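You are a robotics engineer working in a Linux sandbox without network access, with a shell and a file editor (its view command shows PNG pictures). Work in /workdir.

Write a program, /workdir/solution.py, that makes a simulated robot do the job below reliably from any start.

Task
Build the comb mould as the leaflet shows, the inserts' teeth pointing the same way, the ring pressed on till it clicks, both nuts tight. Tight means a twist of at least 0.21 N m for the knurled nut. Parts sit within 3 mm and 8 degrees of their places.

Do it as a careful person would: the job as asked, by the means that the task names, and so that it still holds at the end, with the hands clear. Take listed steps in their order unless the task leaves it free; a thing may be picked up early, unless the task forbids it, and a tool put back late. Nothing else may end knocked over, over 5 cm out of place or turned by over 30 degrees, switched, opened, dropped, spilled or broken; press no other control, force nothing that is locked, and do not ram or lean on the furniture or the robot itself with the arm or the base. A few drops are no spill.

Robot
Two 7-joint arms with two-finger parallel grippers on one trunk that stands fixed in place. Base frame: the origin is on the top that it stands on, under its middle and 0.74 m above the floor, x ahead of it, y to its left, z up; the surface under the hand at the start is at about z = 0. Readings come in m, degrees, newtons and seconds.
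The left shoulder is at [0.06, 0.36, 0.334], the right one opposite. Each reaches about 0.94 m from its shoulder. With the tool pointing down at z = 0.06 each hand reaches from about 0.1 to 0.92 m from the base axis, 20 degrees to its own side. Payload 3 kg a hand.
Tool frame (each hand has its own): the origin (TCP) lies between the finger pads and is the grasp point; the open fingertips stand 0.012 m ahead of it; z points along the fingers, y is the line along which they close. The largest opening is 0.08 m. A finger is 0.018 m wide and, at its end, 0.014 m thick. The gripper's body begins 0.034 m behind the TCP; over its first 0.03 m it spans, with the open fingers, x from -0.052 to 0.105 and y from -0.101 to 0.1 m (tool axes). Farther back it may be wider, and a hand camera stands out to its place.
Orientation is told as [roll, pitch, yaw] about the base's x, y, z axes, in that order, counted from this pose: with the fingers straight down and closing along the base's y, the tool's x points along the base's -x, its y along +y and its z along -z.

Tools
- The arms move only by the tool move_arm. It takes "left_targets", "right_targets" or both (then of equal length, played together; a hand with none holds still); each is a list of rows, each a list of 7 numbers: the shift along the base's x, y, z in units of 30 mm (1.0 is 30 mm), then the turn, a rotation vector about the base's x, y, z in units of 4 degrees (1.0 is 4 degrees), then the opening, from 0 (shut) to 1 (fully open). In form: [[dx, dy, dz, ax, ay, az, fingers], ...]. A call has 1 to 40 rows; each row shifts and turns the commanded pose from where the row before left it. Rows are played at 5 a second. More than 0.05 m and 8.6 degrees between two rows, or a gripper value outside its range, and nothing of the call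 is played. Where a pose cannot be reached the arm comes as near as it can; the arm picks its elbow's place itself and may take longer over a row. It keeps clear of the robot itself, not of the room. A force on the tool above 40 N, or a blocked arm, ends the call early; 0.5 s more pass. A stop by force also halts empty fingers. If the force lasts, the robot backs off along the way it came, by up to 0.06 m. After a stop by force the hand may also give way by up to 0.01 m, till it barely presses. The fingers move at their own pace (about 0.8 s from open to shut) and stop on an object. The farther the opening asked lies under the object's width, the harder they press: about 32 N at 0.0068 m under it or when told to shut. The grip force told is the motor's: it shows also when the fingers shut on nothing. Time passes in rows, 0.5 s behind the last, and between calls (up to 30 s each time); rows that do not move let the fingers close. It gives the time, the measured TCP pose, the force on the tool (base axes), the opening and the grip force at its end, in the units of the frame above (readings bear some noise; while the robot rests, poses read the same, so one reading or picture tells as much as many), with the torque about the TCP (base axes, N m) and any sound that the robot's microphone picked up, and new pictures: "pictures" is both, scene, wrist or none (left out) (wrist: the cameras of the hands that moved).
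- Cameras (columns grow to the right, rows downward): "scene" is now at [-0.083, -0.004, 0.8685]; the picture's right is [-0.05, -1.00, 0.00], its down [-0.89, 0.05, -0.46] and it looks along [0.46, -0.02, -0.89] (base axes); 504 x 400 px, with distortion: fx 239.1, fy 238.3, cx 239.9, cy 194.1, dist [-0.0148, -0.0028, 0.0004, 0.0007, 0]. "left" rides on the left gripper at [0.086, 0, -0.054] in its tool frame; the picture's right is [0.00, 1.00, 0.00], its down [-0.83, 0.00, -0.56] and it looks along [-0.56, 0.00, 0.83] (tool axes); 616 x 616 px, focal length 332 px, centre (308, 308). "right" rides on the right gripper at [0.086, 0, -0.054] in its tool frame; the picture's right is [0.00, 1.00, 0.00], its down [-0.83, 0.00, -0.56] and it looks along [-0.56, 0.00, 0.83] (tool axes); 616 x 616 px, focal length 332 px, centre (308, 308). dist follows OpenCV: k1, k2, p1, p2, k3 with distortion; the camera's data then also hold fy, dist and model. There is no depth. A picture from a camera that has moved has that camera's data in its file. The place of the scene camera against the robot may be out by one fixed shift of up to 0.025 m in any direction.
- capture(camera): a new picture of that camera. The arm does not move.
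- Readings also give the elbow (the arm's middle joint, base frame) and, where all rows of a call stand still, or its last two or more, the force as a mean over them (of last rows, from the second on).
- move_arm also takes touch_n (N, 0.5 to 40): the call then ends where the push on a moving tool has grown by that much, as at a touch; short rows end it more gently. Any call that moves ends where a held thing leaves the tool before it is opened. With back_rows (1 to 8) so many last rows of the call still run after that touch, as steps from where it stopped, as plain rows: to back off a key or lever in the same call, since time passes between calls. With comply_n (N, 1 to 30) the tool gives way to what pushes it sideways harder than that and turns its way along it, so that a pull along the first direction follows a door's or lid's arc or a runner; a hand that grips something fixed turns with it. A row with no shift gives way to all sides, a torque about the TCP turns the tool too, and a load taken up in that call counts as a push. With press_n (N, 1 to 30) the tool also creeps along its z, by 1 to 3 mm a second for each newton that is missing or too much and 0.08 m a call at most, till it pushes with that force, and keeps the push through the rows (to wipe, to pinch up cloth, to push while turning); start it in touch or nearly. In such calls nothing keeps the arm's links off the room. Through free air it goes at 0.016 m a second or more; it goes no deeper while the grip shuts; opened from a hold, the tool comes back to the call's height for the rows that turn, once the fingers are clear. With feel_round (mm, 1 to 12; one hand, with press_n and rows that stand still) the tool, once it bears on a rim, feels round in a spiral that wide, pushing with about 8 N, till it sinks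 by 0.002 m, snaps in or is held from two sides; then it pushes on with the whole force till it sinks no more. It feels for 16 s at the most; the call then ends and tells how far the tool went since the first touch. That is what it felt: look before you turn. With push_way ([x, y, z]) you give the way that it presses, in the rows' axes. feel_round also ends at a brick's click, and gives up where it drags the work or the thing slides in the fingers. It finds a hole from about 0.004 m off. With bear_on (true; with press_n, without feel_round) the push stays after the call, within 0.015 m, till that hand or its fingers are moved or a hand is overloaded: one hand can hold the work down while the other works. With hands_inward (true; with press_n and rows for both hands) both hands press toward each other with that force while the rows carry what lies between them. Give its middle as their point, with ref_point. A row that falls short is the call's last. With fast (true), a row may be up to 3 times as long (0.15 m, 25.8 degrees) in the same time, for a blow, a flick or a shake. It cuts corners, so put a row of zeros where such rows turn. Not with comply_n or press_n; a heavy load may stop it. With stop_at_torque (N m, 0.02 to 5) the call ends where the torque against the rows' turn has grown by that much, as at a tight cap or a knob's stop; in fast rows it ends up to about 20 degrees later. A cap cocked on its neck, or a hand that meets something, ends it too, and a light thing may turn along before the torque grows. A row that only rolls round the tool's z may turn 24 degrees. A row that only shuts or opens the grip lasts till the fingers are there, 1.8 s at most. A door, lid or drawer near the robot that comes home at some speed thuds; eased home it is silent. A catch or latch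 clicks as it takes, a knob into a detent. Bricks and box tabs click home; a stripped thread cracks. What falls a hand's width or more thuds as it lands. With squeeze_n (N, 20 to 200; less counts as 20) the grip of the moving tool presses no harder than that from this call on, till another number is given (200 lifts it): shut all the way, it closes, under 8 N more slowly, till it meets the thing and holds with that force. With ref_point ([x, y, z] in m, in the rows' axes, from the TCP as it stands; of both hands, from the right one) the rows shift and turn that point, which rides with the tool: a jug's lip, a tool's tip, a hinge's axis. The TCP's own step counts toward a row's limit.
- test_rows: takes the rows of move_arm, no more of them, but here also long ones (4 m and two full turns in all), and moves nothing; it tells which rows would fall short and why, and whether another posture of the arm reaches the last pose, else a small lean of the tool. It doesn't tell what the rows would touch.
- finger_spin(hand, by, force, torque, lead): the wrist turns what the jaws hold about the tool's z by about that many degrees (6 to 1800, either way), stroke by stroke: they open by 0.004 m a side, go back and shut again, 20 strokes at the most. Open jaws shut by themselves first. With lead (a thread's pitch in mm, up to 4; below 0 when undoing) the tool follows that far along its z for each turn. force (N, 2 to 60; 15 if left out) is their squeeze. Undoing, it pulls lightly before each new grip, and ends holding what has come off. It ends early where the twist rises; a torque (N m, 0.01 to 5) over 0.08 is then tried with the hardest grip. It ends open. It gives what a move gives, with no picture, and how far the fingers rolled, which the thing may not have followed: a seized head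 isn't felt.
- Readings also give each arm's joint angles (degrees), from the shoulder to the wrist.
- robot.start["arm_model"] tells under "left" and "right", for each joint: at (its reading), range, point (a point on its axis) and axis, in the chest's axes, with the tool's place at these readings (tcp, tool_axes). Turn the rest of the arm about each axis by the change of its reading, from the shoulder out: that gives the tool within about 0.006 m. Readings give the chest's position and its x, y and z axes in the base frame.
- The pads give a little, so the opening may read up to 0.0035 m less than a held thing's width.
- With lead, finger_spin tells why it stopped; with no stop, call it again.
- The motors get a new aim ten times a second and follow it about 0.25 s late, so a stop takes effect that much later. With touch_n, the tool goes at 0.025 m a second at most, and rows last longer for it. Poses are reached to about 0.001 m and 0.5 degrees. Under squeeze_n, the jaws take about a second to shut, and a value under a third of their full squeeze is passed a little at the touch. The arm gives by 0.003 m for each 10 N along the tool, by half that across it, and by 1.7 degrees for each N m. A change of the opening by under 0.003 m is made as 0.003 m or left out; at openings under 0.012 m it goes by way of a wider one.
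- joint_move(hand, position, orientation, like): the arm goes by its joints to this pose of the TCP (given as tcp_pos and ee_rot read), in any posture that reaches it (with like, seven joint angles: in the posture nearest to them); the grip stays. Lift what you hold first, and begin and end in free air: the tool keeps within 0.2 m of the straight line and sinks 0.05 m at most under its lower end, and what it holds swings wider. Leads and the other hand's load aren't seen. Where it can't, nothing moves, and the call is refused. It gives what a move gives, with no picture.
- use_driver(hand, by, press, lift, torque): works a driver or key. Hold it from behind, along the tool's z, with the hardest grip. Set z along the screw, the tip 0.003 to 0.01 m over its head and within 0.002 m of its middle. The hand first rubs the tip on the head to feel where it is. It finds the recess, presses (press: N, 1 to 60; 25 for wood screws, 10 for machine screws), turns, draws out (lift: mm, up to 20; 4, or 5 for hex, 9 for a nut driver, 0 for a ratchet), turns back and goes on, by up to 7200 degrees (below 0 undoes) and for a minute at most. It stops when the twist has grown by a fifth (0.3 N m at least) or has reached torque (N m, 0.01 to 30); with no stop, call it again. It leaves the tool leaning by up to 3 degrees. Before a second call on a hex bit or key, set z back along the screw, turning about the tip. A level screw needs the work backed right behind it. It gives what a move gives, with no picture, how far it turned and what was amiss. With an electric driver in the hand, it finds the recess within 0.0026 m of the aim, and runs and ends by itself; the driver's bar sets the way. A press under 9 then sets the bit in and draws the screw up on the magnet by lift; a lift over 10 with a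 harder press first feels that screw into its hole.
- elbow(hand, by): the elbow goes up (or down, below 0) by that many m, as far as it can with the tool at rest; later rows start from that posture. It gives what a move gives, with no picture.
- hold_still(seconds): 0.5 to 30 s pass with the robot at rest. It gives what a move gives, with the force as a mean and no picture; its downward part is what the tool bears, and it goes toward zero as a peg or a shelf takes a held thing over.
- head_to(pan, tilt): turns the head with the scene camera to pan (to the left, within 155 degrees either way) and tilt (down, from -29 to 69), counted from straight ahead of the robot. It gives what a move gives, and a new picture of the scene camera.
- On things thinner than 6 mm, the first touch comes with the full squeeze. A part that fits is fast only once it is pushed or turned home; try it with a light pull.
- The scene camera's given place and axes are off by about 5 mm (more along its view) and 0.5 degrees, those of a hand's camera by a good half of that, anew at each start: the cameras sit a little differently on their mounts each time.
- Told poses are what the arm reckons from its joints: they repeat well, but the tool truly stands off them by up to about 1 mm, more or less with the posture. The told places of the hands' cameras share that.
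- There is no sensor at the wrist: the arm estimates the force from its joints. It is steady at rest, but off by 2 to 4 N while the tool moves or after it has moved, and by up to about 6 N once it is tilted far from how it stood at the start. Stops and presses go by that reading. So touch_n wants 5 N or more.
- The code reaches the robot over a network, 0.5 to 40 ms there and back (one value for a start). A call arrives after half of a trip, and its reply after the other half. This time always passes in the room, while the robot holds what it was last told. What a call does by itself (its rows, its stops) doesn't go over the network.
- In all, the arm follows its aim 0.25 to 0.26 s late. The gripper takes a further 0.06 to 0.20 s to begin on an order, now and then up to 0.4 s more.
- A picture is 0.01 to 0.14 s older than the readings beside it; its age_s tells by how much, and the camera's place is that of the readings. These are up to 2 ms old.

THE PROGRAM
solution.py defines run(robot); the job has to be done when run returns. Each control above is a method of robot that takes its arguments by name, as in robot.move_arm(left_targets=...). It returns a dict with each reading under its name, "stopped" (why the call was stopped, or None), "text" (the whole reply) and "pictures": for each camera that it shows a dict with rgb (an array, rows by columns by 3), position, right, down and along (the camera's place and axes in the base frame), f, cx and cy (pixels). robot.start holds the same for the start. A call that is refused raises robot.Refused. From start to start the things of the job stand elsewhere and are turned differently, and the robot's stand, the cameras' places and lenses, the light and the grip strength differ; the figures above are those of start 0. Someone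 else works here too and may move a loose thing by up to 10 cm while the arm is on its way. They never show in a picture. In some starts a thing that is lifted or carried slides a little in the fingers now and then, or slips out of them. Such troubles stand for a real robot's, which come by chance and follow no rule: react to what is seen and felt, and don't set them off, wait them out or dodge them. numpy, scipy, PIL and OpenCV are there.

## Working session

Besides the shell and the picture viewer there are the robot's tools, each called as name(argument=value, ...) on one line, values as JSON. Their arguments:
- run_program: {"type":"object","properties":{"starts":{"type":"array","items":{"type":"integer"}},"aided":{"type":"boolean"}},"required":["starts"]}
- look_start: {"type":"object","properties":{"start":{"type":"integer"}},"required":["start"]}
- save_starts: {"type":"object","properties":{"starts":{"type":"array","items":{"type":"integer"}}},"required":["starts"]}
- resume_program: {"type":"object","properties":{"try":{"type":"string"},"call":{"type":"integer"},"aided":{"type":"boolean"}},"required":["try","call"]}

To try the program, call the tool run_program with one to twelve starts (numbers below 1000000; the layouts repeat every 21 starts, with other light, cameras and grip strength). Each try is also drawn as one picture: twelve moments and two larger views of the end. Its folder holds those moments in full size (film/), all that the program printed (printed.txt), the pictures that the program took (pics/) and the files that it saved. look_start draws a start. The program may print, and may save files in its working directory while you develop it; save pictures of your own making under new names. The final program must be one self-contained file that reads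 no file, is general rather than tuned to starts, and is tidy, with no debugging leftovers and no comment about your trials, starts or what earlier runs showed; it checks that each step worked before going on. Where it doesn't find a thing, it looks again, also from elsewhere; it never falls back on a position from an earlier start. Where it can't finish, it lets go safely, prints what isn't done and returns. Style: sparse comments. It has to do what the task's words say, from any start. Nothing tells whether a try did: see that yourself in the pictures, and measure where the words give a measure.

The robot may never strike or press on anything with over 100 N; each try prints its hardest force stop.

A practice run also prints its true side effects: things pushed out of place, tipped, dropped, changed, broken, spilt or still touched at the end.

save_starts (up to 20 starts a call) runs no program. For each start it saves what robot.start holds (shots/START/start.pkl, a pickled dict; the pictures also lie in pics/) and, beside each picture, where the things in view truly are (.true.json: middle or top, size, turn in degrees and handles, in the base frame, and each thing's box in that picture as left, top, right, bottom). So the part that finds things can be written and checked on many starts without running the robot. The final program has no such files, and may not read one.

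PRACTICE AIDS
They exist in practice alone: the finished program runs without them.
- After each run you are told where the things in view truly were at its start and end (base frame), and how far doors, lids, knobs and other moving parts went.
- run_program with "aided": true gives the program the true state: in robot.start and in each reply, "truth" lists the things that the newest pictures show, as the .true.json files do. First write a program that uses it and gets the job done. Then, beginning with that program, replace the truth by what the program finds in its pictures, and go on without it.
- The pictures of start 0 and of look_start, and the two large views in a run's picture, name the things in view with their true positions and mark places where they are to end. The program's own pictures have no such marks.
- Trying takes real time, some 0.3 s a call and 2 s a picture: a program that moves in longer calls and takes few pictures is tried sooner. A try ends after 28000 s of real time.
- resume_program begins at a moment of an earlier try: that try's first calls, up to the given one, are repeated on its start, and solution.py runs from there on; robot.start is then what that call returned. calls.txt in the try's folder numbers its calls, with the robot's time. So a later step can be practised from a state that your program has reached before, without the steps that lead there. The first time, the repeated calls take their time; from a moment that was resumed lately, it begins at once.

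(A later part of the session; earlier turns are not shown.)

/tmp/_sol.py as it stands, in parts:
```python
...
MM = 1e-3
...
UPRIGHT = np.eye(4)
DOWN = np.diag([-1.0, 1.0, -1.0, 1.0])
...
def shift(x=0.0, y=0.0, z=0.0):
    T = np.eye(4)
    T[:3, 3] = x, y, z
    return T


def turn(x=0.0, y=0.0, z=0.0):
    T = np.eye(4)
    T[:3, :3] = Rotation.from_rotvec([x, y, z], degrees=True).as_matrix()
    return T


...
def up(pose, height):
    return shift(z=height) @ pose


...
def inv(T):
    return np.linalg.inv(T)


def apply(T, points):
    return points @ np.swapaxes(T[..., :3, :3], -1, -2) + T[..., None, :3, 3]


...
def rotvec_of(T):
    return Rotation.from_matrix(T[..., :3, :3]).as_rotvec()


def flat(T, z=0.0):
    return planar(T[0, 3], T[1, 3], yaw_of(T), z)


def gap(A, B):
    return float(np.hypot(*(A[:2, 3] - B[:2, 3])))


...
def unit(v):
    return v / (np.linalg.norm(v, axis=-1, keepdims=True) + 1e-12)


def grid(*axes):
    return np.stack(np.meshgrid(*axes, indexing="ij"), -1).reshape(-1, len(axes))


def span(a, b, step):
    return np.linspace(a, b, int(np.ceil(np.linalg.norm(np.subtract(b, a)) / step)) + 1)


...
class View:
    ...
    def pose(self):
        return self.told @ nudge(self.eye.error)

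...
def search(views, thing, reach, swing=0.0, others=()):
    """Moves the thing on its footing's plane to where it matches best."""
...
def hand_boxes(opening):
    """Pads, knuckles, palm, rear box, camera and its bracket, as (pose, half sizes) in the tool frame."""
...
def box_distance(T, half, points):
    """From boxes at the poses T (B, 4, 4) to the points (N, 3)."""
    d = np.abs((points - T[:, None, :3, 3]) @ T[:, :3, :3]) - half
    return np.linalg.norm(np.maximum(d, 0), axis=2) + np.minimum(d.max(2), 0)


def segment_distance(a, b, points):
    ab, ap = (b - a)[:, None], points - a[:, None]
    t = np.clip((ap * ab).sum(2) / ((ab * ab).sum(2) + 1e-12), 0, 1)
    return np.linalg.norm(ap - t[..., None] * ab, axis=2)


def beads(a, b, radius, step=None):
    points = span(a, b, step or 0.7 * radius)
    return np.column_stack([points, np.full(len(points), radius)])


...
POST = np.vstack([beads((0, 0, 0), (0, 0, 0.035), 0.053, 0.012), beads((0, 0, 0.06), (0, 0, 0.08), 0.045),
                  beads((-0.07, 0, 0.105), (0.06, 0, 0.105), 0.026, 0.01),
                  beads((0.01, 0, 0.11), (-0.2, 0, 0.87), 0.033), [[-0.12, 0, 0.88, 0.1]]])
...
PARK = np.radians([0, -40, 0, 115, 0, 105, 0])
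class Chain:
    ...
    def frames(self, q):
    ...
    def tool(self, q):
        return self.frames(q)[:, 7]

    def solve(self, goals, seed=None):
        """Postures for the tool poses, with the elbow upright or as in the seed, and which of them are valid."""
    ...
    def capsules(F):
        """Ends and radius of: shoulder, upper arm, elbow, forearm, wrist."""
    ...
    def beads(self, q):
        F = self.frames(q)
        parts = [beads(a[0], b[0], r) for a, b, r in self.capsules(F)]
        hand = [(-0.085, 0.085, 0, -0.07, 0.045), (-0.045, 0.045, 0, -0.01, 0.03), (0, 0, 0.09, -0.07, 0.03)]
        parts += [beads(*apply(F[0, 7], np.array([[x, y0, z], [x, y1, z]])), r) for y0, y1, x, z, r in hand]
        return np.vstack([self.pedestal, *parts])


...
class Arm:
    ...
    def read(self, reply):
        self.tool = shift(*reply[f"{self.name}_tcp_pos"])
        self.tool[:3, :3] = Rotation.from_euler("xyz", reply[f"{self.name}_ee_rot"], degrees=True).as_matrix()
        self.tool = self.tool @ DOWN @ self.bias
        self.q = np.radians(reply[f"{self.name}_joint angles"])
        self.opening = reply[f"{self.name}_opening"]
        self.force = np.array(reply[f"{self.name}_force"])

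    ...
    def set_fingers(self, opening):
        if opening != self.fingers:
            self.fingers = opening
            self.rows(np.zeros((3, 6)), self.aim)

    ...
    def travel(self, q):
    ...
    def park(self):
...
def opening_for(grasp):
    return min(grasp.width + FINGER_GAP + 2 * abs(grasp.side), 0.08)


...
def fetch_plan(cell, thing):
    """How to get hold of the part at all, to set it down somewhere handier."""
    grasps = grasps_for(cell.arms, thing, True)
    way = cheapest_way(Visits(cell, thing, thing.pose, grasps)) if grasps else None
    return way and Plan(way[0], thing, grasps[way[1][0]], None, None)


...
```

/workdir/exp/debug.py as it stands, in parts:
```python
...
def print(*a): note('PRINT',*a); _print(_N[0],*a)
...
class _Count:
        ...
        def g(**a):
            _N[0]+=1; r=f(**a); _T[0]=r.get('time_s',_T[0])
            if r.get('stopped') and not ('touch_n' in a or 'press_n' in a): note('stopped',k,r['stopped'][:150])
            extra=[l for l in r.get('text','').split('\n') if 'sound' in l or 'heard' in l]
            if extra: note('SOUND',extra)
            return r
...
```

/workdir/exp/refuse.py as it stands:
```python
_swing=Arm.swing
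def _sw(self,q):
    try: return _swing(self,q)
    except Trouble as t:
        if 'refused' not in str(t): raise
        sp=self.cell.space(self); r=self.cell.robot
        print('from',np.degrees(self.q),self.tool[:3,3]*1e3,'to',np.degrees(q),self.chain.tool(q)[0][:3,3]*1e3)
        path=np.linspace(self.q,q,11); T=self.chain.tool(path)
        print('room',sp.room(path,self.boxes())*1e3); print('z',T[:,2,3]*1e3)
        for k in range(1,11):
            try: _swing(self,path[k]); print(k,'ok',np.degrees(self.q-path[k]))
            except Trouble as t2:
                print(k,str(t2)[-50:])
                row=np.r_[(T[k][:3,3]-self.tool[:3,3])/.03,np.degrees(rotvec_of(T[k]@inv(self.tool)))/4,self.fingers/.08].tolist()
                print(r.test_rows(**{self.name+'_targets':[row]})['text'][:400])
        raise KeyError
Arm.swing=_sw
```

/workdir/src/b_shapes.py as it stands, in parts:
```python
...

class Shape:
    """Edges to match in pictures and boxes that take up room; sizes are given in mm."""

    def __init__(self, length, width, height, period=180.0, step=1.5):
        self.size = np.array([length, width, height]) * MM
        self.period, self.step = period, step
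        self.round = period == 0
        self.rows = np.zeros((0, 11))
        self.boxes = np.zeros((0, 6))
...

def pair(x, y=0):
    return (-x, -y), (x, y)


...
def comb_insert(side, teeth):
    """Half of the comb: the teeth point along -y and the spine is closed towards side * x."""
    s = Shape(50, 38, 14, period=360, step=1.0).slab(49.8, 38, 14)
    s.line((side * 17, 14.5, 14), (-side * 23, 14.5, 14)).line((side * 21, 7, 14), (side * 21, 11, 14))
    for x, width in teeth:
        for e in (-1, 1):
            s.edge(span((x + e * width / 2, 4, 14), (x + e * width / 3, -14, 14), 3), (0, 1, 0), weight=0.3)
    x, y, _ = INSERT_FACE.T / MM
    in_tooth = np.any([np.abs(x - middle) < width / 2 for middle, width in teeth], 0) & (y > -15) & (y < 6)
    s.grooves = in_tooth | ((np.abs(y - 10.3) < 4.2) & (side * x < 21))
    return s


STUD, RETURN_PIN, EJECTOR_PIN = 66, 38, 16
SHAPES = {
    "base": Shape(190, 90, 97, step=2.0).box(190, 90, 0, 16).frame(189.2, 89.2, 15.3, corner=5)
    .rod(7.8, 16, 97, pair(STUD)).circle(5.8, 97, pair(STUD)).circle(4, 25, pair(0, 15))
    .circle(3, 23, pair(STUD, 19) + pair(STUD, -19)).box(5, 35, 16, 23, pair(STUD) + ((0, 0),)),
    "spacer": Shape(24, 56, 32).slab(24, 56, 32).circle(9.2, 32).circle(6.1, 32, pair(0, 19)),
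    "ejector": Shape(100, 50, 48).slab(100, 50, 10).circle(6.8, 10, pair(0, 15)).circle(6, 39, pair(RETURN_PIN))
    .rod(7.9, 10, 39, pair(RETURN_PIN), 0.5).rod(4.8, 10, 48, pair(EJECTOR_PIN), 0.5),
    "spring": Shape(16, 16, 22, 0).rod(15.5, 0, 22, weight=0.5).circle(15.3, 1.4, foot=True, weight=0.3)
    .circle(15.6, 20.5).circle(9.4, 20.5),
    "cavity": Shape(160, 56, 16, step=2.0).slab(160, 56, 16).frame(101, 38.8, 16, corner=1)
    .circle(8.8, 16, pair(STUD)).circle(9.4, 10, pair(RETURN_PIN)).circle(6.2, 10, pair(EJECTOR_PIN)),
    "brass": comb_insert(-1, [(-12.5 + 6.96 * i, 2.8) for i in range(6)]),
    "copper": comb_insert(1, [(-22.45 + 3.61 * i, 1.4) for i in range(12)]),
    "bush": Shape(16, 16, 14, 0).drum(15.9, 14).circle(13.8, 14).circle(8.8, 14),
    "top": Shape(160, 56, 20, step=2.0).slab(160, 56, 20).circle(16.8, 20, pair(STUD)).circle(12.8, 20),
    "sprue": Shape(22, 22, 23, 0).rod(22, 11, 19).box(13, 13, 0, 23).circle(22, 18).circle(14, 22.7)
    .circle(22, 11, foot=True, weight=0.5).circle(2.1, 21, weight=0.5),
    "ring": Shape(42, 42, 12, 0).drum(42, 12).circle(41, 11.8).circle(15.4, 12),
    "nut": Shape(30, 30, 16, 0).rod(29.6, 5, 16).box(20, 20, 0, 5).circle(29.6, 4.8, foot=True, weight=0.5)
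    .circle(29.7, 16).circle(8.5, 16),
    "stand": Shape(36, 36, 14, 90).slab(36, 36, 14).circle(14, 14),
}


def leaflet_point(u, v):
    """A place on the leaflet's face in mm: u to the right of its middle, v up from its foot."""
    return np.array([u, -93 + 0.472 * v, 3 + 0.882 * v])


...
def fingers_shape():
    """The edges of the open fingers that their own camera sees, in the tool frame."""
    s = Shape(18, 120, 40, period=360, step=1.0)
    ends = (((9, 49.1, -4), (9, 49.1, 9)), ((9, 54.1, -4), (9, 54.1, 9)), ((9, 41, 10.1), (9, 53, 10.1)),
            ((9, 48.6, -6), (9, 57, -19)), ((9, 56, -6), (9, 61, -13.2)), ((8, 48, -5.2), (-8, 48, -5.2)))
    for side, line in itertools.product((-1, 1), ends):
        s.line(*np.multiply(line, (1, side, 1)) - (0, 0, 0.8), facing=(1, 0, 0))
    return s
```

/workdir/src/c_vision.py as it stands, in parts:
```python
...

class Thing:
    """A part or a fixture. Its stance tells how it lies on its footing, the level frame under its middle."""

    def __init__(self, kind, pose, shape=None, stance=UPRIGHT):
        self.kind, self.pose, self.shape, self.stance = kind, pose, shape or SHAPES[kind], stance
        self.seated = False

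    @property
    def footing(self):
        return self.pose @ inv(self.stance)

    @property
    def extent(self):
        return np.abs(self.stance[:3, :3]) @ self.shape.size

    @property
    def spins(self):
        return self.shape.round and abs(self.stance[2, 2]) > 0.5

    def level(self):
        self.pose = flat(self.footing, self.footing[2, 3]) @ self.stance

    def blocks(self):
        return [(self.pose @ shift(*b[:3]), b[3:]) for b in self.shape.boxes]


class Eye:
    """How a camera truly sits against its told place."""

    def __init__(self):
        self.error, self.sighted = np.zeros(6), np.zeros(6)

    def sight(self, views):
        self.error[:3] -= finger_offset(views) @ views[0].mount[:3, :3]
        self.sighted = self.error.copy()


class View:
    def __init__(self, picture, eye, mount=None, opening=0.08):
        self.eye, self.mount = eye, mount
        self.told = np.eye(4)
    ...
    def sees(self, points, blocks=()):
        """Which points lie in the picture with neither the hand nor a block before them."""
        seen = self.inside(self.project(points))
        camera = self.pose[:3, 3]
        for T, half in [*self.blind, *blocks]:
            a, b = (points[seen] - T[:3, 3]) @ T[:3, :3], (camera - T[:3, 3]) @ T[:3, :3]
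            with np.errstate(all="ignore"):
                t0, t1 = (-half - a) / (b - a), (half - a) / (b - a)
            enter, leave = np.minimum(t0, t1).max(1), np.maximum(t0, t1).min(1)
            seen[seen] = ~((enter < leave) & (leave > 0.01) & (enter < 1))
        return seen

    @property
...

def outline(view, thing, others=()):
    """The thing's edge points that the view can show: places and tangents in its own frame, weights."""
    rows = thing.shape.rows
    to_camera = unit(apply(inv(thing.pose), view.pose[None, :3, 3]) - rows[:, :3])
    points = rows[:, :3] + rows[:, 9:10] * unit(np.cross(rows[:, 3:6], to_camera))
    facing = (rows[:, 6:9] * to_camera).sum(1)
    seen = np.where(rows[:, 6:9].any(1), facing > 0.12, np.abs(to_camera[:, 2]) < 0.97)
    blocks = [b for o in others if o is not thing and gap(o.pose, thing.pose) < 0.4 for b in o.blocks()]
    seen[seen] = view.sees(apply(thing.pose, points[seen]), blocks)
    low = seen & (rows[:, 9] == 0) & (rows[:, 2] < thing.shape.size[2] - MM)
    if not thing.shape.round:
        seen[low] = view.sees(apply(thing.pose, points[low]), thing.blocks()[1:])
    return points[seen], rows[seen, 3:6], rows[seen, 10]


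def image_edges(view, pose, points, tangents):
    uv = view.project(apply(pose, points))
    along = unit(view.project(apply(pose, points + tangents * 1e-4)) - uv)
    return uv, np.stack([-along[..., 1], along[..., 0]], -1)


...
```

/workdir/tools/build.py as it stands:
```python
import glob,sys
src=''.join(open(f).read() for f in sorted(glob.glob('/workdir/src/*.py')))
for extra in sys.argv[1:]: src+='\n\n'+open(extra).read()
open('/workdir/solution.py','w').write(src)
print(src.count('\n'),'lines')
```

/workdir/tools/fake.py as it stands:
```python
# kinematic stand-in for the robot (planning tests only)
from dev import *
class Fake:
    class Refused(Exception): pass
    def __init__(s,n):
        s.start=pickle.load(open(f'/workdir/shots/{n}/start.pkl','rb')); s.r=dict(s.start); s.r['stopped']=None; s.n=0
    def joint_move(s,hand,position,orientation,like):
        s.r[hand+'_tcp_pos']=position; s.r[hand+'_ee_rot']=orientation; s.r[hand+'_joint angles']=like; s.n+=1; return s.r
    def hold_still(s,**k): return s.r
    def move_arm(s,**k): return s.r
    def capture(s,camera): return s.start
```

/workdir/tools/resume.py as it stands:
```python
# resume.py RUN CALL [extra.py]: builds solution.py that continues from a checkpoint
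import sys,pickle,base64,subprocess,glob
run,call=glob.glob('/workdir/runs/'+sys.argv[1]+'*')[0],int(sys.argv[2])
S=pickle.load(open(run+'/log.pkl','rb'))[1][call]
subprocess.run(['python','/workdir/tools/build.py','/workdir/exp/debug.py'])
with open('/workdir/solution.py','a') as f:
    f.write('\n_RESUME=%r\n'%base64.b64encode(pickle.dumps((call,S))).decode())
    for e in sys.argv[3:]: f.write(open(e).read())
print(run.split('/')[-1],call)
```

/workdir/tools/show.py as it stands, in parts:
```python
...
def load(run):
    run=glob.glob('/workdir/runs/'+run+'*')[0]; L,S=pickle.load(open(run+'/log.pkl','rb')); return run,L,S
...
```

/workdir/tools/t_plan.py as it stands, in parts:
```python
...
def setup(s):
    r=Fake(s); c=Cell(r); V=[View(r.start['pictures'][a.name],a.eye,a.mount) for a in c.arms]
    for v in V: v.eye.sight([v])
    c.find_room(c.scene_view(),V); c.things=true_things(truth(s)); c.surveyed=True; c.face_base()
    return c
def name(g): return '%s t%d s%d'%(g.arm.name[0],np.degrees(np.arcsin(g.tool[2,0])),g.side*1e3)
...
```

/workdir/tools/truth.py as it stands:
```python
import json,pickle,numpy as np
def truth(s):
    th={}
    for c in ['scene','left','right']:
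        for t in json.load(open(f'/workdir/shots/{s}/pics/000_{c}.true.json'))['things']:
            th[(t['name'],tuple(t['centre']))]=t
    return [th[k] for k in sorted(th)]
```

View /workdir/v/a.jpg

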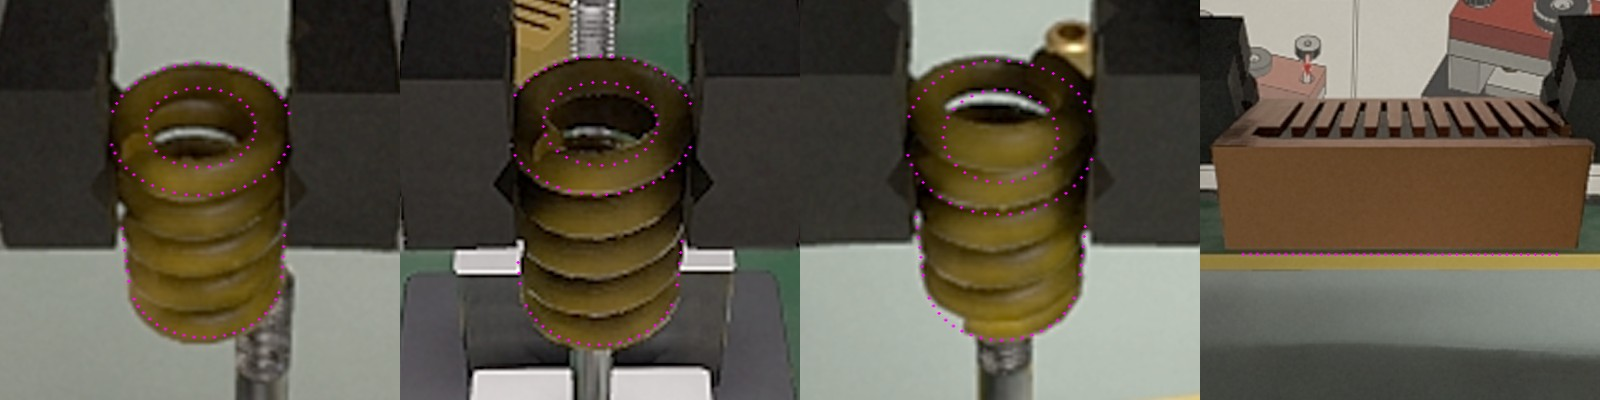

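```bash
cd /workdir && head -4 runs/017_start5/printed.txt; cd tools; cat > t_ref.py <<'E'
from t_plan import *
def parts(c,arm,q,opening):
    F=arm.chain.frames(q); out={}
    other=c.other(arm)
    clouds=dict(post=POST,oped=other.chain.pedestal,oarm=other.chain.beads(PARK)[len(other.chain.pedestal):],own=arm.chain.pedestal)
    for n,cl in clouds.items():
        for k,(a,b,r) in enumerate(arm.chain.capsules(F)):
            if k>=(7 if n=='own' else 2): out[n,'c%d'%k]=(segment_distance(a,b,cl[:,:3])-cl[:,3]).min()-r
        for k,(T,h) in enumerate(hand_boxes(opening)):
            out[n,'h%d'%k]=(box_distance(F[:,7]@T,h,cl[:,:3])-cl[:,3]).min()
    return [(k,round(float(v)*1e3)) for k,v in sorted(out.items(),key=lambda x:x[1])[:4]]
if __name__=='__main__':
  for s,kind,xy in ((5,'spacer',(.169,.228)),(0,'copper',(.143,.202))):
    c=setup(s); th=min([t for t in c.things if t.kind==kind],key=lambda t:np.linalg.norm(t.pose[:2,3]-xy))
    p=fetch_plan(c,th); g=p.grasp; print(name(g),g.width)
    for h in (.08,.06,.045,0):
        q,v=g.arm.chain.solve(up(th.pose@g.tool,h)[None]); print(h,np.degrees(q[0]),parts(c,g.arm,q,opening_for(g)))
E
python t_ref.py
```

```text
103 from [ 74.8  27.5  -1.1 113.9  -2.5  45.4  47.9] [228.4 201.6 111. ] to [ 79.   31.7   0.  115.6   0.   32.6  70.3] [174.4 229.9  73.7]
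103 room [27.9 24.6 21.4 18.3 15.4 15.6 17.4 13.4  9.7  6.2  2.9]
103 z [111.8 107.8 103.8  99.9  96.   92.1  88.4  84.6  80.9  77.3  73.7]
104 1 ok [-0.  -0.  -0.1  0.   0.2 -0.2 -0.4]
r t0 s0 0.056
0.08 [ 79.    27.34   0.   116.41   0.    36.25  70.  ] [(('oped', 'h4'), 4), (('oarm', 'c7'), 13), (('oarm', 'c8'), 17), (('oarm', 'c6'), 30)]
0.06 [ 79.    29.72   0.   116.16   0.    34.12  69.99] [(('oped', 'h4'), 3), (('oarm', 'c8'), 17), (('oarm', 'c7'), 17), (('oarm', 'c6'), 34)]
0.045 [ 79.    31.56   0.   115.86   0.    32.58  69.99] [(('oped', 'h4'), 3), (('oarm', 'c8'), 17), (('oarm', 'c7'), 22), (('oarm', 'c6'), 38)]
0 [ 79.    37.38   0.   114.34   0.    28.28  69.99] [(('oped', 'h4'), 3), (('oarm', 'c8'), 28), (('oped', 'h3'), 40), (('oarm', 'c7'), 44)]
r t0 s-9 0.05
0.08 [ 81.57  25.     0.   123.36   0.    31.63  58.58] [(('oped', 'h4'), -3), (('oarm', 'c7'), 10), (('oarm', 'c8'), 11), (('oped', 'h3'), 32)]
0.06 [ 81.57  27.59   0.   122.98   0.    29.42  58.58] [(('oped', 'h4'), -3), (('oarm', 'c8'), 11), (('oarm', 'c7'), 16), (('oped', 'h3'), 32)]
0.045 [ 81.57  29.6    0.   122.58   0.    27.81  58.58] [(('oped', 'h4'), -3), (('oarm', 'c8'), 13), (('oarm', 'c7'), 22), (('oped', 'h3'), 32)]
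0 [ 81.57  35.87   0.   120.77   0.    23.35  58.58] [(('oped', 'h4'), -3), (('oped', 'h3'), 24), (('oarm', 'c8'), 28), (('oped', 'h1'), 36)]
```

```bash
cd /workdir && cat > exp/margin.py <<'E'
def _experiment(cell,S):
    import re
    cell.things=[t for t in cell.things if False]; cell.base=None
    r=cell.robot; rng=np.random.default_rng(1); out=[]
    for arm in cell.arms: arm.park()
    for arm in cell.arms:
        s=np.sign(arm.chain.shoulder[1]); arm.set_fingers(0.05)
        for (x,y) in ((.33,0),(.33,-.12*s),(.3,.1*s),(.42,.3*s)):
            q,ok=arm.chain.solve((shift(x,y,.16)@DOWN)[None]); 
            try: arm.travel(q[0])
            except Trouble as t: print(t); continue
            n=0
            while n<45:
                goal=np.array([(0,0),(0.06,-.36*s),(0.06,.36*s),(0,0)][rng.integers(4)])+rng.normal(size=2)*.03
                a=np.array([x,y,rng.uniform(.012,.06)]); b=np.r_[goal,a[2]]
                if np.linalg.norm(b-a)>.48: continue
                R=turn(z=rng.uniform(-180,180))@turn(y=rng.choice([0,0,0,15,-15,25,-25,35,45]))@DOWN
                T0=shift(*a)@R; q0,ok=arm.chain.solve(T0[None],arm.q)
                w=np.degrees(rotvec_of(T0@inv(arm.tool)))
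                if not ok[0] or np.linalg.norm(w)>150: continue
                n+=1
                rows=[np.r_[(a-arm.tool[:3,3])/.03,w/4,.625].tolist()]+[np.r_[(b-a)/39/.03,0,0,0,.625].tolist()]*39
                t=r.test_rows(**{arm.name+'_targets':rows})['text']
                out.append((arm.name,arm.q,cell.other(arm).q,T0,b,t))
        arm.park()
    pickle.dump(out,open('margin.pkl','wb')); print(out[3][-1][:500])
E
python tools/resume.py 016_start5 62 exp/margin.py
```

```text
1702 lines
016_start5 62
```

resume_program(try="016_start5", call=62)

```text
start 5: the program ran to its end; ended at 125 s after 330 calls; force stops 1, the hardest at 40 N; side effects: none; picture: runs/018_start5/film.png
truly, at the start (base frame, m): mould base middle [0.442, 0.053, 0.049], turned -8.0 degrees; ejector plate middle [0.256, -0.044, 0.024], turned 76.0 degrees; spacer block middle [0.337, -0.064, 0.016], turned -81.0 degrees; return spring middle [0.646, -0.058, 0.011], turned 98.0 degrees; spacer block middle [0.169, 0.228, 0.016], turned -171.0 degrees; return spring middle [0.399, -0.233, 0.011], turned 39.0 degrees; cavity plate middle [0.237, 0.083, 0.008], turned -12.0 degrees; brass comb insert middle [0.519, -0.07, 0.007], turned 174.0 degrees; copper comb insert middle [0.083, -0.101, 0.007], turned 23.0 degrees; guide bush middle [0.72, -0.124, 0.007], turned -86.0 degrees; guide bush middle [0.457, -0.141, 0.007], turned -125.0 degrees; top plate middle [0.802, 0.121, 0.01], turned 170.0 degrees; sprue bush middle [0.727, -0.057, 0.012], turned -72.0 degrees; locating ring middle [0.581, -0.213, 0.006], turned 60.0 degrees; knurled nut middle [0.619, 0.134, 0.008], turned 101.0 degrees; knurled nut middle [0.597, -0.043, 0.008], turned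 165.0 degrees
truly, at the end (base frame, m): mould base middle [0.442, 0.053, 0.049], turned -8.0 degrees; ejector plate middle [0.256, -0.044, 0.024], turned 76.0 degrees; spacer block middle [0.337, -0.064, 0.016], turned -81.0 degrees; return spring middle [0.646, -0.058, 0.011], turned 98.0 degrees; spacer block middle [0.169, 0.228, 0.016], turned -171.0 degrees; return spring middle [0.399, -0.233, 0.011], turned 39.0 degrees; cavity plate middle [0.237, 0.083, 0.008], turned -12.0 degrees; brass comb insert middle [0.519, -0.07, 0.007], turned 174.0 degrees; copper comb insert middle [0.083, -0.101, 0.007], turned 23.0 degrees; guide bush middle [0.72, -0.124, 0.007], turned -86.0 degrees; guide bush middle [0.457, -0.141, 0.007], turned -125.0 degrees; top plate middle [0.802, 0.121, 0.01], turned 170.0 degrees; sprue bush middle [0.727, -0.057, 0.012], turned -72.0 degrees; locating ring middle [0.581, -0.213, 0.006], turned 60.0 degrees; knurled nut middle [0.619, 0.134, 0.008], turned 101.0 degrees; knurled nut middle [0.597, -0.043, 0.008], turned 165.0 degrees
205 stopped (left hand): the force on the tool passed its limit at 40 N (the readings are from after the stop); the commanded pose is now the measured one
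392 left hand would fall short: row 32, 33, 34, 35, 36, 37, 38, 39, 40 (row 32: the arm would meet the robot's body; short by 0.008 m and 0.0 degrees; no clear posture reaches the last pose from here)
done [] []
real s 129
```

```bash
cd /workdir/tools && cat > t_margin.py <<'E'
from t_ref import *
import re
c=setup(5); arms={a.name:a for a in c.arms}
D=pickle.load(open('/workdir/runs/018_start5/margin.pkl','rb')); res={}
for nm,q,qo,T0,b,t in D:
    m=re.search(r'\(row (\d+): ([^;]*); short by ([\d.]+) m and ([\d.]+)',t)
    if not m: continue
    k=int(m[1]); arm=arms[nm]
    if k<2 or 'body' not in m[2]: res.setdefault(('x',m[2][:40],k<2),[]).append(0); continue
    a=T0[:3,3]; step=(b-a)/39; L=np.linalg.norm(step)
    T=shift(*(step*(k-1)-step/L*min(float(m[3]),L)))@T0
    qq,ok=arm.chain.solve(T0[None],q); qq,ok=arm.chain.solve(T[None],qq[0])
    if not ok[0]: continue
    p=parts(c,arm,qq,.05); res.setdefault(p[0][0],[]).append(p[0][1])
for k,v in sorted(res.items(),key=str): print(k,sorted(v) if k[0]!='x' else len(v))
E
python t_margin.py
```

```text
('oarm', 'c5') [-15, 23]
('oarm', 'c6') [-8]
('oarm', 'c8') [-6, 6, 15]
('oped', 'c6') [-12]
('oped', 'c8') [3]
('oped', 'c9') [-13, 6, 12]
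('oped', 'h4') [13, 14, 14, 15, 16, 16, 17, 18, 18, 19, 20, 20, 20, 20, 23, 26, 27]
('oped', 'h5') [27, 28]
('oped', 'h6') [20, 21, 21, 22, 22, 22]
('own', 'h4') [14, 15, 17, 17, 19, 21]
('post', 'c4') [-31, -29, -28, -25, -24, -20]
('post', 'c5') [-51, -27, -23, -22]
('post', 'c6') [-58, -42, -35, -32]
('post', 'h0') [0, 0]
('post', 'h1') [-4, -2, 2]
('post', 'h4') [-50, -49, -49, -48, -48, -47, -47, -46, -45, -45, -44, -44, -43, -43, -43, -43, -43, -42, -41, -41, -41, -40, -40, -39, -39, -38, -38, -37, -37, -36, -36, -36, -35, -35, -34, -34, -34, -34, -33, -33, -32, -32, -32, -31, -30, -29, -28, -28, -28, -25, -24, -24, -23, -22, -22, -21, -21, -21, -20, -20, -20, -19, -19, -18, -17, -16, -15, -14, -14, -13, -13, -13, -12, -11, -11, -8, -5, -3]
('post', 'h5') [-35, -33, -32, -32, -30, -30, -28, -28, -27, -27, -25, -23, -14]
('post', 'h6') [-33, -33, -32, -30, -30, -29, -27, -27, -27, -27, -27, -26, -25, -25, -24, -23, -23, -23, -22, -21, -20, -20, -19, -18, -18, -17, -16, -14, -14, -10, -8, -7, -6, -4, -4, -2, -1]
('post', 'h7') [-10]
('x', 'joint 1, 4 at its end (1 is at the shoul', False) 1
('x', 'joint 4 at its end (1 is at the shoulder', False) 23
('x', 'joint 4, 6 at its end (1 is at the shoul', False) 2
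('x', 'joint 5 at its end (1 is at the shoulder', False) 2
('x', 'the arm would meet the other arm', False) 2
```

```bash
cd /workdir
python tools/resume.py 016_start1 566 exp/refuse.py
```

```text
1702 lines
016_start1 566
```

resume_program(try="016_start1", call=566)

```text
start 1: the program ran to its end; ended at 713 s after 22 calls; force stops 0; side effects: cm sprue is still touched; picture: runs/019_start1/film.png
truly, at the start (base frame, m): mould base middle [0.493, 0.016, 0.049], turned -91.0 degrees; ejector plate middle [0.197, -0.231, 0.024], turned -110.0 degrees; spacer block middle [0.171, 0.084, 0.016], turned 0.0 degrees; return spring middle [0.603, -0.048, 0.011], turned -18.0 degrees; spacer block middle [0.381, -0.09, 0.016], turned -105.0 degrees; return spring middle [0.625, 0.069, 0.011], turned -111.0 degrees; cavity plate middle [0.315, 0.012, 0.008], turned -14.0 degrees; brass comb insert middle [0.506, -0.211, 0.007], turned -122.0 degrees; copper comb insert middle [0.249, -0.131, 0.007], turned 174.0 degrees; guide bush middle [0.635, 0.118, 0.007], turned 82.0 degrees; guide bush middle [0.477, 0.194, 0.007], turned 87.0 degrees; top plate middle [0.815, 0.302, 0.01], turned 39.0 degrees; sprue bush middle [0.85, 0.003, 0.012], turned -11.0 degrees; locating ring middle [0.841, 0.099, 0.006], turned 152.0 degrees; knurled nut middle [0.712, 0.037, 0.008], turned -25.0 degrees; knurled nut middle [0.753, -0.073, 0.008], turned 35.0 degrees
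truly, at the end (base frame, m): mould base middle [0.493, 0.016, 0.049], turned -91.0 degrees; ejector plate middle [0.493, 0.016, 0.04], turned -92.0 degrees; spacer block middle [0.491, -0.05, 0.032], turned -91.0 degrees; spacer block middle [0.495, 0.082, 0.032], turned 88.0 degrees; cavity plate middle [0.493, 0.016, 0.056], turned -91.0 degrees; top plate middle [0.493, 0.016, 0.074], turned 89.0 degrees; sprue bush middle [0.691, 0.025, 0.067], turned -178.0 degrees; locating ring middle [0.841, 0.099, 0.006], turned 152.0 degrees; knurled nut middle [0.712, 0.037, 0.008], turned -25.0 degrees; knurled nut middle [0.753, -0.073, 0.008], turned 35.0 degrees; bush stand middle [0.795, 0.035, 0.007], turned 0.0 degrees; leaflet middle [0.397, 0.329, 0.133], turned 0.0 degrees
578 from [  24.9   70.2   -1.3   57.6  -13.7   18.2 -158.9] [850.2   1.9  71.2] to [22.1 48.2  2.7 84.1 21.3 53.  -2.7] [683.7  29.8  79.2]
578 room [43.2 33.6 27.4 22.1 22.4 23.8 25.1 32.1 29.4 30.2 36.8]
578 z [70.6 68.  65.7 63.9 62.8 62.6 63.3 65.3 68.5 73.1 79.2]
579 1 ok [ 0.9 -0.  -1.4  0.1  2.3 -0.2 -1.4]
580 2 ok [ 0.4 -0.  -0.6  0.   1.1  0.1 -0.4]
581 3 ok [ 1.7  0.1 -2.3 -0.   3.  -0.2 -1.5]
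582 4 ok [-0.9  0.1  1.1 -0.2 -1.9  0.4  1.1]
583 5 ok [ 0.  -0.2 -0.1  0.4  0.3 -0.3 -0.2]
584 6 ok [-0.2 -0.   0.2  0.   0.1  0.2 -0.3]
585 7 ok [ 1.3 -0.1 -1.7  0.2  1.6  0.  -0.6]
586 8 ok [ 0.2 -0.  -0.2  0.   0.4  0.  -0.3]
587 9 ok [ 1.4  0.1 -1.8 -0.3  1.6  0.6 -0.9]
588 10 ok [-0.4  0.1  0.4 -0.1 -0.4  0.1  0.1]
588 ^^^^^^^
  File "solution.py", line 1607, in build
    if advance(cell, step):
       ~~~~~~~^^^^^^^^^^^^
  File "solution.py", line 1578, in advance
    put_down(cell, arm, step)
    ~~~~~~~~^^^^^^^^^^^^^^^^^
  File "solution.py", line 1451, in put_down
    check_grip(cell, arm, glances(cell, arm, up(place, HOVER) @ arm.grasp.tool)[-1])
                          ~~~~~~~^^^^^^^^^^^^^^^^^^^^^^^^^^^^^^^^^^^^^^^^^^^^^^
  File "solution.py", line 1373, in glances
    arm.travel(posture)
    ~~~~~~~~~~^^^^^^^^^
  File "solution.py", line 943, in travel
    stopped = self.swing(posture)["stopped"]
              ~~~~~~~~~~^^^^^^^^^
  File "solution.py", line 1720, in _sw
    raise KeyError
KeyError

done ['sta', 'rin', 'nut', 'nut', 'spr'] []
real s 10
```

```bash
cd /workdir && cp -r src /tmp/src_v1
python - <<'E'
s=open('src/b_shapes.py').read()
a=s.index('class Shape:'); b=s.index('def pair(')
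s=s[:a]+'''X, Y, Z = np.eye(3)
CORNERS = grid(*[(-1, 1)] * 3)


def compass(count):
    angles = np.linspace(0, 2 * np.pi, count, endpoint=False)
    return np.column_stack([np.cos(angles), np.sin(angles), 0 * angles])


class Shape:
    """Edges to match in pictures and boxes that take up room; sizes are given in mm.

    An edge point's row holds its place, its tangent, the normals of the two faces that meet there,
    the radius of the rod whose side it is, and its weight. The tilts are those at which the shape can rest.
    """

    def __init__(self, length, width, height, period=180.0, step=1.5, tilts=(0, 90, 180)):
        self.size = np.array([length, width, height]) * MM
        self.period, self.step, self.tilts = period, step, tilts
        self.round = period == 0
        self.rows, self.boxes = np.zeros((0, 14)), np.zeros((0, 6))
        self.grooves = None

    def edge(self, points, tangents, facing=Z, beside=None, radius=0.0, weight=1.0):
        columns = (points * MM, tangents, facing, facing if beside is None else beside, [radius * MM], [weight])
        rows = [np.broadcast_to(c, (len(points), np.shape(c)[-1])) for c in columns]
        self.rows = np.vstack([self.rows, np.hstack(rows)])
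        return self

    def line(self, a, b, **how):
        return self.edge(span(a, b, self.step), unit(np.subtract(b, a)), **how)

    def frame(self, length, width, z, facing=Z, rim=False, corner=3, at=0):
        for out, reach, side in ((X, length, width), (-X, length, width), (Y, width, length), (-Y, width, length)):
            middle, half = out * reach / 2 + (at, 0, z), np.cross(Z, out) * (side / 2 - corner)
            self.line(middle - half, middle + half, facing=facing, beside=out if rim else None)
        return self

    def circle(self, diameter, z, at=((0, 0),), facing=Z, rim=False, **how):
        out = compass(max(16, int(np.pi * diameter)))
        for x, y in at:
            self.edge(out * diameter / 2 + (x, y, z), np.cross(Z, out), facing, out if rim else None, **how)
        return self

    def bore(self, diameter, high, at=((0, 0),)):
        return self.circle(diameter, high, at).circle(diameter, 0, at, -Z)

    def box(self, length, width, low, high, at=((0, 0),)):
        for x, y in at:
            box = np.array([x, y, (low + high) / 2, length / 2, width / 2, (high - low) / 2])
            self.boxes = np.vstack([self.boxes, box * MM])
        return self

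    def slab(self, length, width, height):
        self.box(length, width, 0, height).frame(length, width, height, rim=True).frame(length, width, 0, -Z, True)
        for x, y in grid((-1, 1), (-1, 1)):
            corner = np.array([x * length / 2, y * width / 2, 0])
            self.line(corner + 3 * Z, corner + (height - 3) * Z, facing=x * X, beside=y * Y)
        return self

    def rod(self, diameter, low, high, at=((0, 0),), weight=1.0):
        for (x, y), side in itertools.product(at, (-1, 1)):
            self.line((x, y, low + 1), (x, y, high - 1.5), facing=0 * Z, radius=side * diameter / 2, weight=weight)
        return self.box(diameter, diameter, low, high, at)

    def rims(self, diameter, low, high):
        return self.circle(diameter, high, rim=True).circle(diameter, low, facing=-Z, rim=True)

    def coil_end(self, diameter, wire, z, facing):
        """A ring of round wire, of which the outline shows."""
        self.circle(diameter, z, facing=facing, rim=True, radius=facing[2] * wire / 2)
        return self.circle(diameter, z, facing=facing, radius=-facing[2] * wire / 2)

    def hull(self):
        outward = CORNERS if not self.round else np.vstack([compass(24) + Z, compass(24) - Z])
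        return np.vstack([box[:3] + outward * box[3:] for box in self.boxes])

    def resting(self, rotation):
        """The stance in which the shape, turned like that, rests on a level surface."""
        points = apply(rotation, self.hull())
        middle = (points.min(0) + points.max(0)) / 2
        return shift(-middle[0], -middle[1], -points[:, 2].min()) @ rotation

    def stances(self):
        turns = [turn(y=tilt) for tilt in self.tilts] + [turn(x=90)] * (not self.round)
        return [self.resting(rotation) for rotation in turns]


'''+s[b:]
a=s.index('SHAPES = {'); b=s.index('def leaflet_point')
s=s[:a]+'''SHAPES = {
    "base": Shape(190, 90, 97, step=2.0).box(190, 90, 0, 16).frame(189.2, 89.2, 15.3, corner=5)
    .rod(7.8, 16, 97, pair(STUD)).circle(5.8, 97, pair(STUD)).circle(4, 25, pair(0, 15))
    .circle(3, 23, pair(STUD, 19) + pair(STUD, -19)).box(5, 35, 16, 23, pair(STUD) + ((0, 0),)),
    "spacer": Shape(24, 56, 32, tilts=(0, 90)).slab(24, 56, 32).bore(9.2, 32).bore(6.1, 32, pair(0, 19)),
    "ejector": Shape(100, 50, 48).slab(100, 50, 10).bore(6.8, 10, pair(0, 15)).circle(6, 39, pair(RETURN_PIN))
    .rod(7.9, 10, 39, pair(RETURN_PIN), 0.5).rod(4.8, 10, 48, pair(EJECTOR_PIN), 0.5),
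    "spring": Shape(16, 16, 22, 0, tilts=(0, 90)).rod(15.5, 0, 22, weight=0.5)
    .coil_end(12.6, 3.2, 20.4, Z).coil_end(12.6, 3.2, 1.6, -Z),
    "cavity": Shape(160, 56, 16, step=2.0).slab(160, 56, 16).frame(101, 38.8, 16, corner=1).bore(8.8, 16, pair(STUD))
    .bore(9.4, 10, pair(RETURN_PIN)).bore(6.2, 10, pair(EJECTOR_PIN)),
    "brass": comb_insert(-1, [(-12.5 + 6.96 * i, 2.8) for i in range(6)]),
    "copper": comb_insert(1, [(-22.45 + 3.61 * i, 1.4) for i in range(12)]),
    "bush": Shape(16, 16, 14, 0, tilts=(0, 90)).rod(15.9, 0, 14).rims(16, 1, 13).bore(13.8, 14).bore(8.6, 14),
    "top": Shape(160, 56, 20, step=2.0).slab(160, 56, 20).bore(16.8, 20, pair(STUD)).circle(12.8, 20),
    "sprue": Shape(22, 22, 23, 0, tilts=(0, 63, 90, 129, 180)).rod(22, 11, 19).rims(22, 11, 18).rod(11, 0, 11)
    .circle(10.5, 0, facing=-Z, rim=True).box(14, 14, 19, 23).circle(14, 22.7, rim=True).circle(2.1, 21, weight=0.5),
    "ring": Shape(42, 42, 12, 0).rod(42, 0, 12).rims(41.4, 0.2, 11.7).circle(15.3, 12).circle(23, 0, facing=-Z),
    "nut": Shape(30, 30, 16, 0).rod(29.6, 5, 16).rims(29.7, 4.8, 16).bore(8.5, 16).box(20, 20, 0, 5)
    .circle(20, 0, facing=-Z, rim=True),
    "stand": Shape(36, 36, 14, 90).slab(36, 36, 14).circle(14, 14),
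}


'''+s[b:]
s=s.replace("facing=(1, 0, 0))","facing=X)").replace("(0, 1, 0), weight=0.3","Y, weight=0.3")
open('src/b_shapes.py','w').write(s)

s=open('src/c_vision.py').read()
a=s.index('class Thing:'); b=s.index('class Eye:')
s=s[:a]+'''class Thing:
    """A part or a fixture. Its stance tells how it lies on its footing, the level frame under its middle."""

    def __init__(self, kind, pose, shape=None, stance=UPRIGHT):
        self.kind, self.pose, self.shape, self.stance = kind, pose, shape or SHAPES[kind], stance
        self.seated = self.lost = False

    @property
    def footing(self):
        return self.pose @ inv(self.stance)

    @property
    def extent(self):
        return np.abs(self.stance[:3, :3]) @ self.shape.size

    @property
    def upright(self):
        return self.stance[2, 2] > 0.99

    @property
    def spins(self):
        return self.shape.round and abs(self.stance[2, 2]) > 0.99

    def bottom(self, pose=None):
        return apply(self.pose if pose is None else pose, self.shape.hull())[:, 2].min()

    def level(self):
        self.pose = flat(self.footing, self.footing[2, 3]) @ self.stance

    def blocks(self):
        return [(self.pose @ shift(*b[:3]), b[3:]) for b in self.shape.boxes]


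def behind(points, camera, half):
    """Which points a box around the origin hides from the camera."""
    with np.errstate(all="ignore"):
        t0, t1 = (-half - points) / (camera - points), (half - points) / (camera - points)
    enter, leave = np.minimum(t0, t1).max(1), np.maximum(t0, t1).min(1)
    return (enter < leave) & (leave > 0.01) & (enter < 1)


'''+s[b:]
a=s.index('            a, b = (points[seen]'); b=s.index('        return seen\n')
s=s[:a]+'''            seen[seen] = ~behind((points[seen] - T[:3, 3]) @ T[:3, :3], (camera - T[:3, 3]) @ T[:3, :3], half)
'''+s[b:]
a=s.index('def outline'); b=s.index('def image_edges')
s=s[:a]+'''def outline(view, thing, others=()):
    """The thing's edge points that the view can show: places and tangents in its own frame, weights."""
    rows, camera = thing.shape.rows, (inv(thing.pose) @ view.pose)[:3, 3]
    to_camera, tangents, normals = unit(camera - rows[:, :3]), rows[:, 3:6], rows[:, 6:12].reshape(-1, 2, 3)
    points = rows[:, :3] + rows[:, 12:13] * unit(np.cross(tangents, to_camera))
    rod = ~normals.any((1, 2))
    seen = np.where(rod, np.abs(to_camera[:, 2]) < 0.97, (normals @ to_camera[..., None]).max((1, 2)) > 0.12)
    for box in thing.shape.boxes:
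        apart = seen & (np.abs(rows[:, :3] - box[:3]) > box[3:] + 0.6 * MM).any(1)
        half = box[3:] * ((0.87, 0.87, 1) if thing.shape.round else 1)
        seen[apart] = ~behind(points[apart] - box[:3], camera - box[:3], half)
    blocks = [b for o in others if o is not thing and gap(o.pose, thing.pose) < 0.4 for b in o.blocks()]
    seen[seen] = view.sees(apply(thing.pose, points[seen]), blocks)
    clear = rod | ((normals @ thing.pose[2, :3]).max(1) > 0.4)
    return points[seen], tangents[seen], (rows[:, 13] * np.where(clear, 1.0, 0.3))[seen]


'''+s[b:]
open('src/c_vision.py','w').write(s)
E
grep -n "CORNERS =" src/*.py; grep -n "rows\[" src/*.py tools/dev.py | cut -c1-140
```

```text
src/b_shapes.py:6:CORNERS = grid(*[(-1, 1)] * 3)
src/e_arm.py:57:CORNERS = grid(*[(-1, 1)] * 3)
src/c_vision.py:122:    to_camera, tangents, normals = unit(camera - rows[:, :3]), rows[:, 3:6], rows[:, 6:12].reshape(-1, 2, 3)
src/c_vision.py:123:    points = rows[:, :3] + rows[:, 12:13] * unit(np.cross(tangents, to_camera))
src/c_vision.py:127:        apart = seen & (np.abs(rows[:, :3] - box[:3]) > box[3:] + 0.6 * MM).any(1)
src/c_vision.py:133:    return points[seen], tangents[seen], (rows[:, 13] * np.where(clear, 1.0, 0.3))[seen]
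src/d_find.py:20:    side = Shape(0, 0, 0, step=8).frame(280, 280, 0).rows[:, :3]
src/d_find.py:39:        in_sight = view.inside(view.project(apply(poses, leaflet.shape.rows[::8, :3]))).mean(1)
src/e_arm.py:42:        points = shape.rows[:, :3]
src/e_arm.py:44:        rim = Shape(0, 0, 0).circle(shape.size[0] / MM, 0).rows[::5, :3]
tools/dev.py:14:    uv=view.project(apply(t.pose,t.shape.rows[:,:3])); uv=np.clip(uv,0,615); c=(uv.max(0)+uv.min(0))/2
tools/dev.py:39:        rows=th.shape.rows; P=rows[:,:3]
tools/dev.py:40:        brk=np.r_[True,(np.linalg.norm(np.diff(P,axis=0),axis=1)>max(th.shape.step,3)*1.2e-3)|((rows[1:,3:6]*rows[:-1,3:6]).
tools/dev.py:43:            g=copy.copy(th); g.shape=copy.copy(th.shape); g.shape.rows=r=rows[a:b]; c=r[:,:3].mean(0)
```

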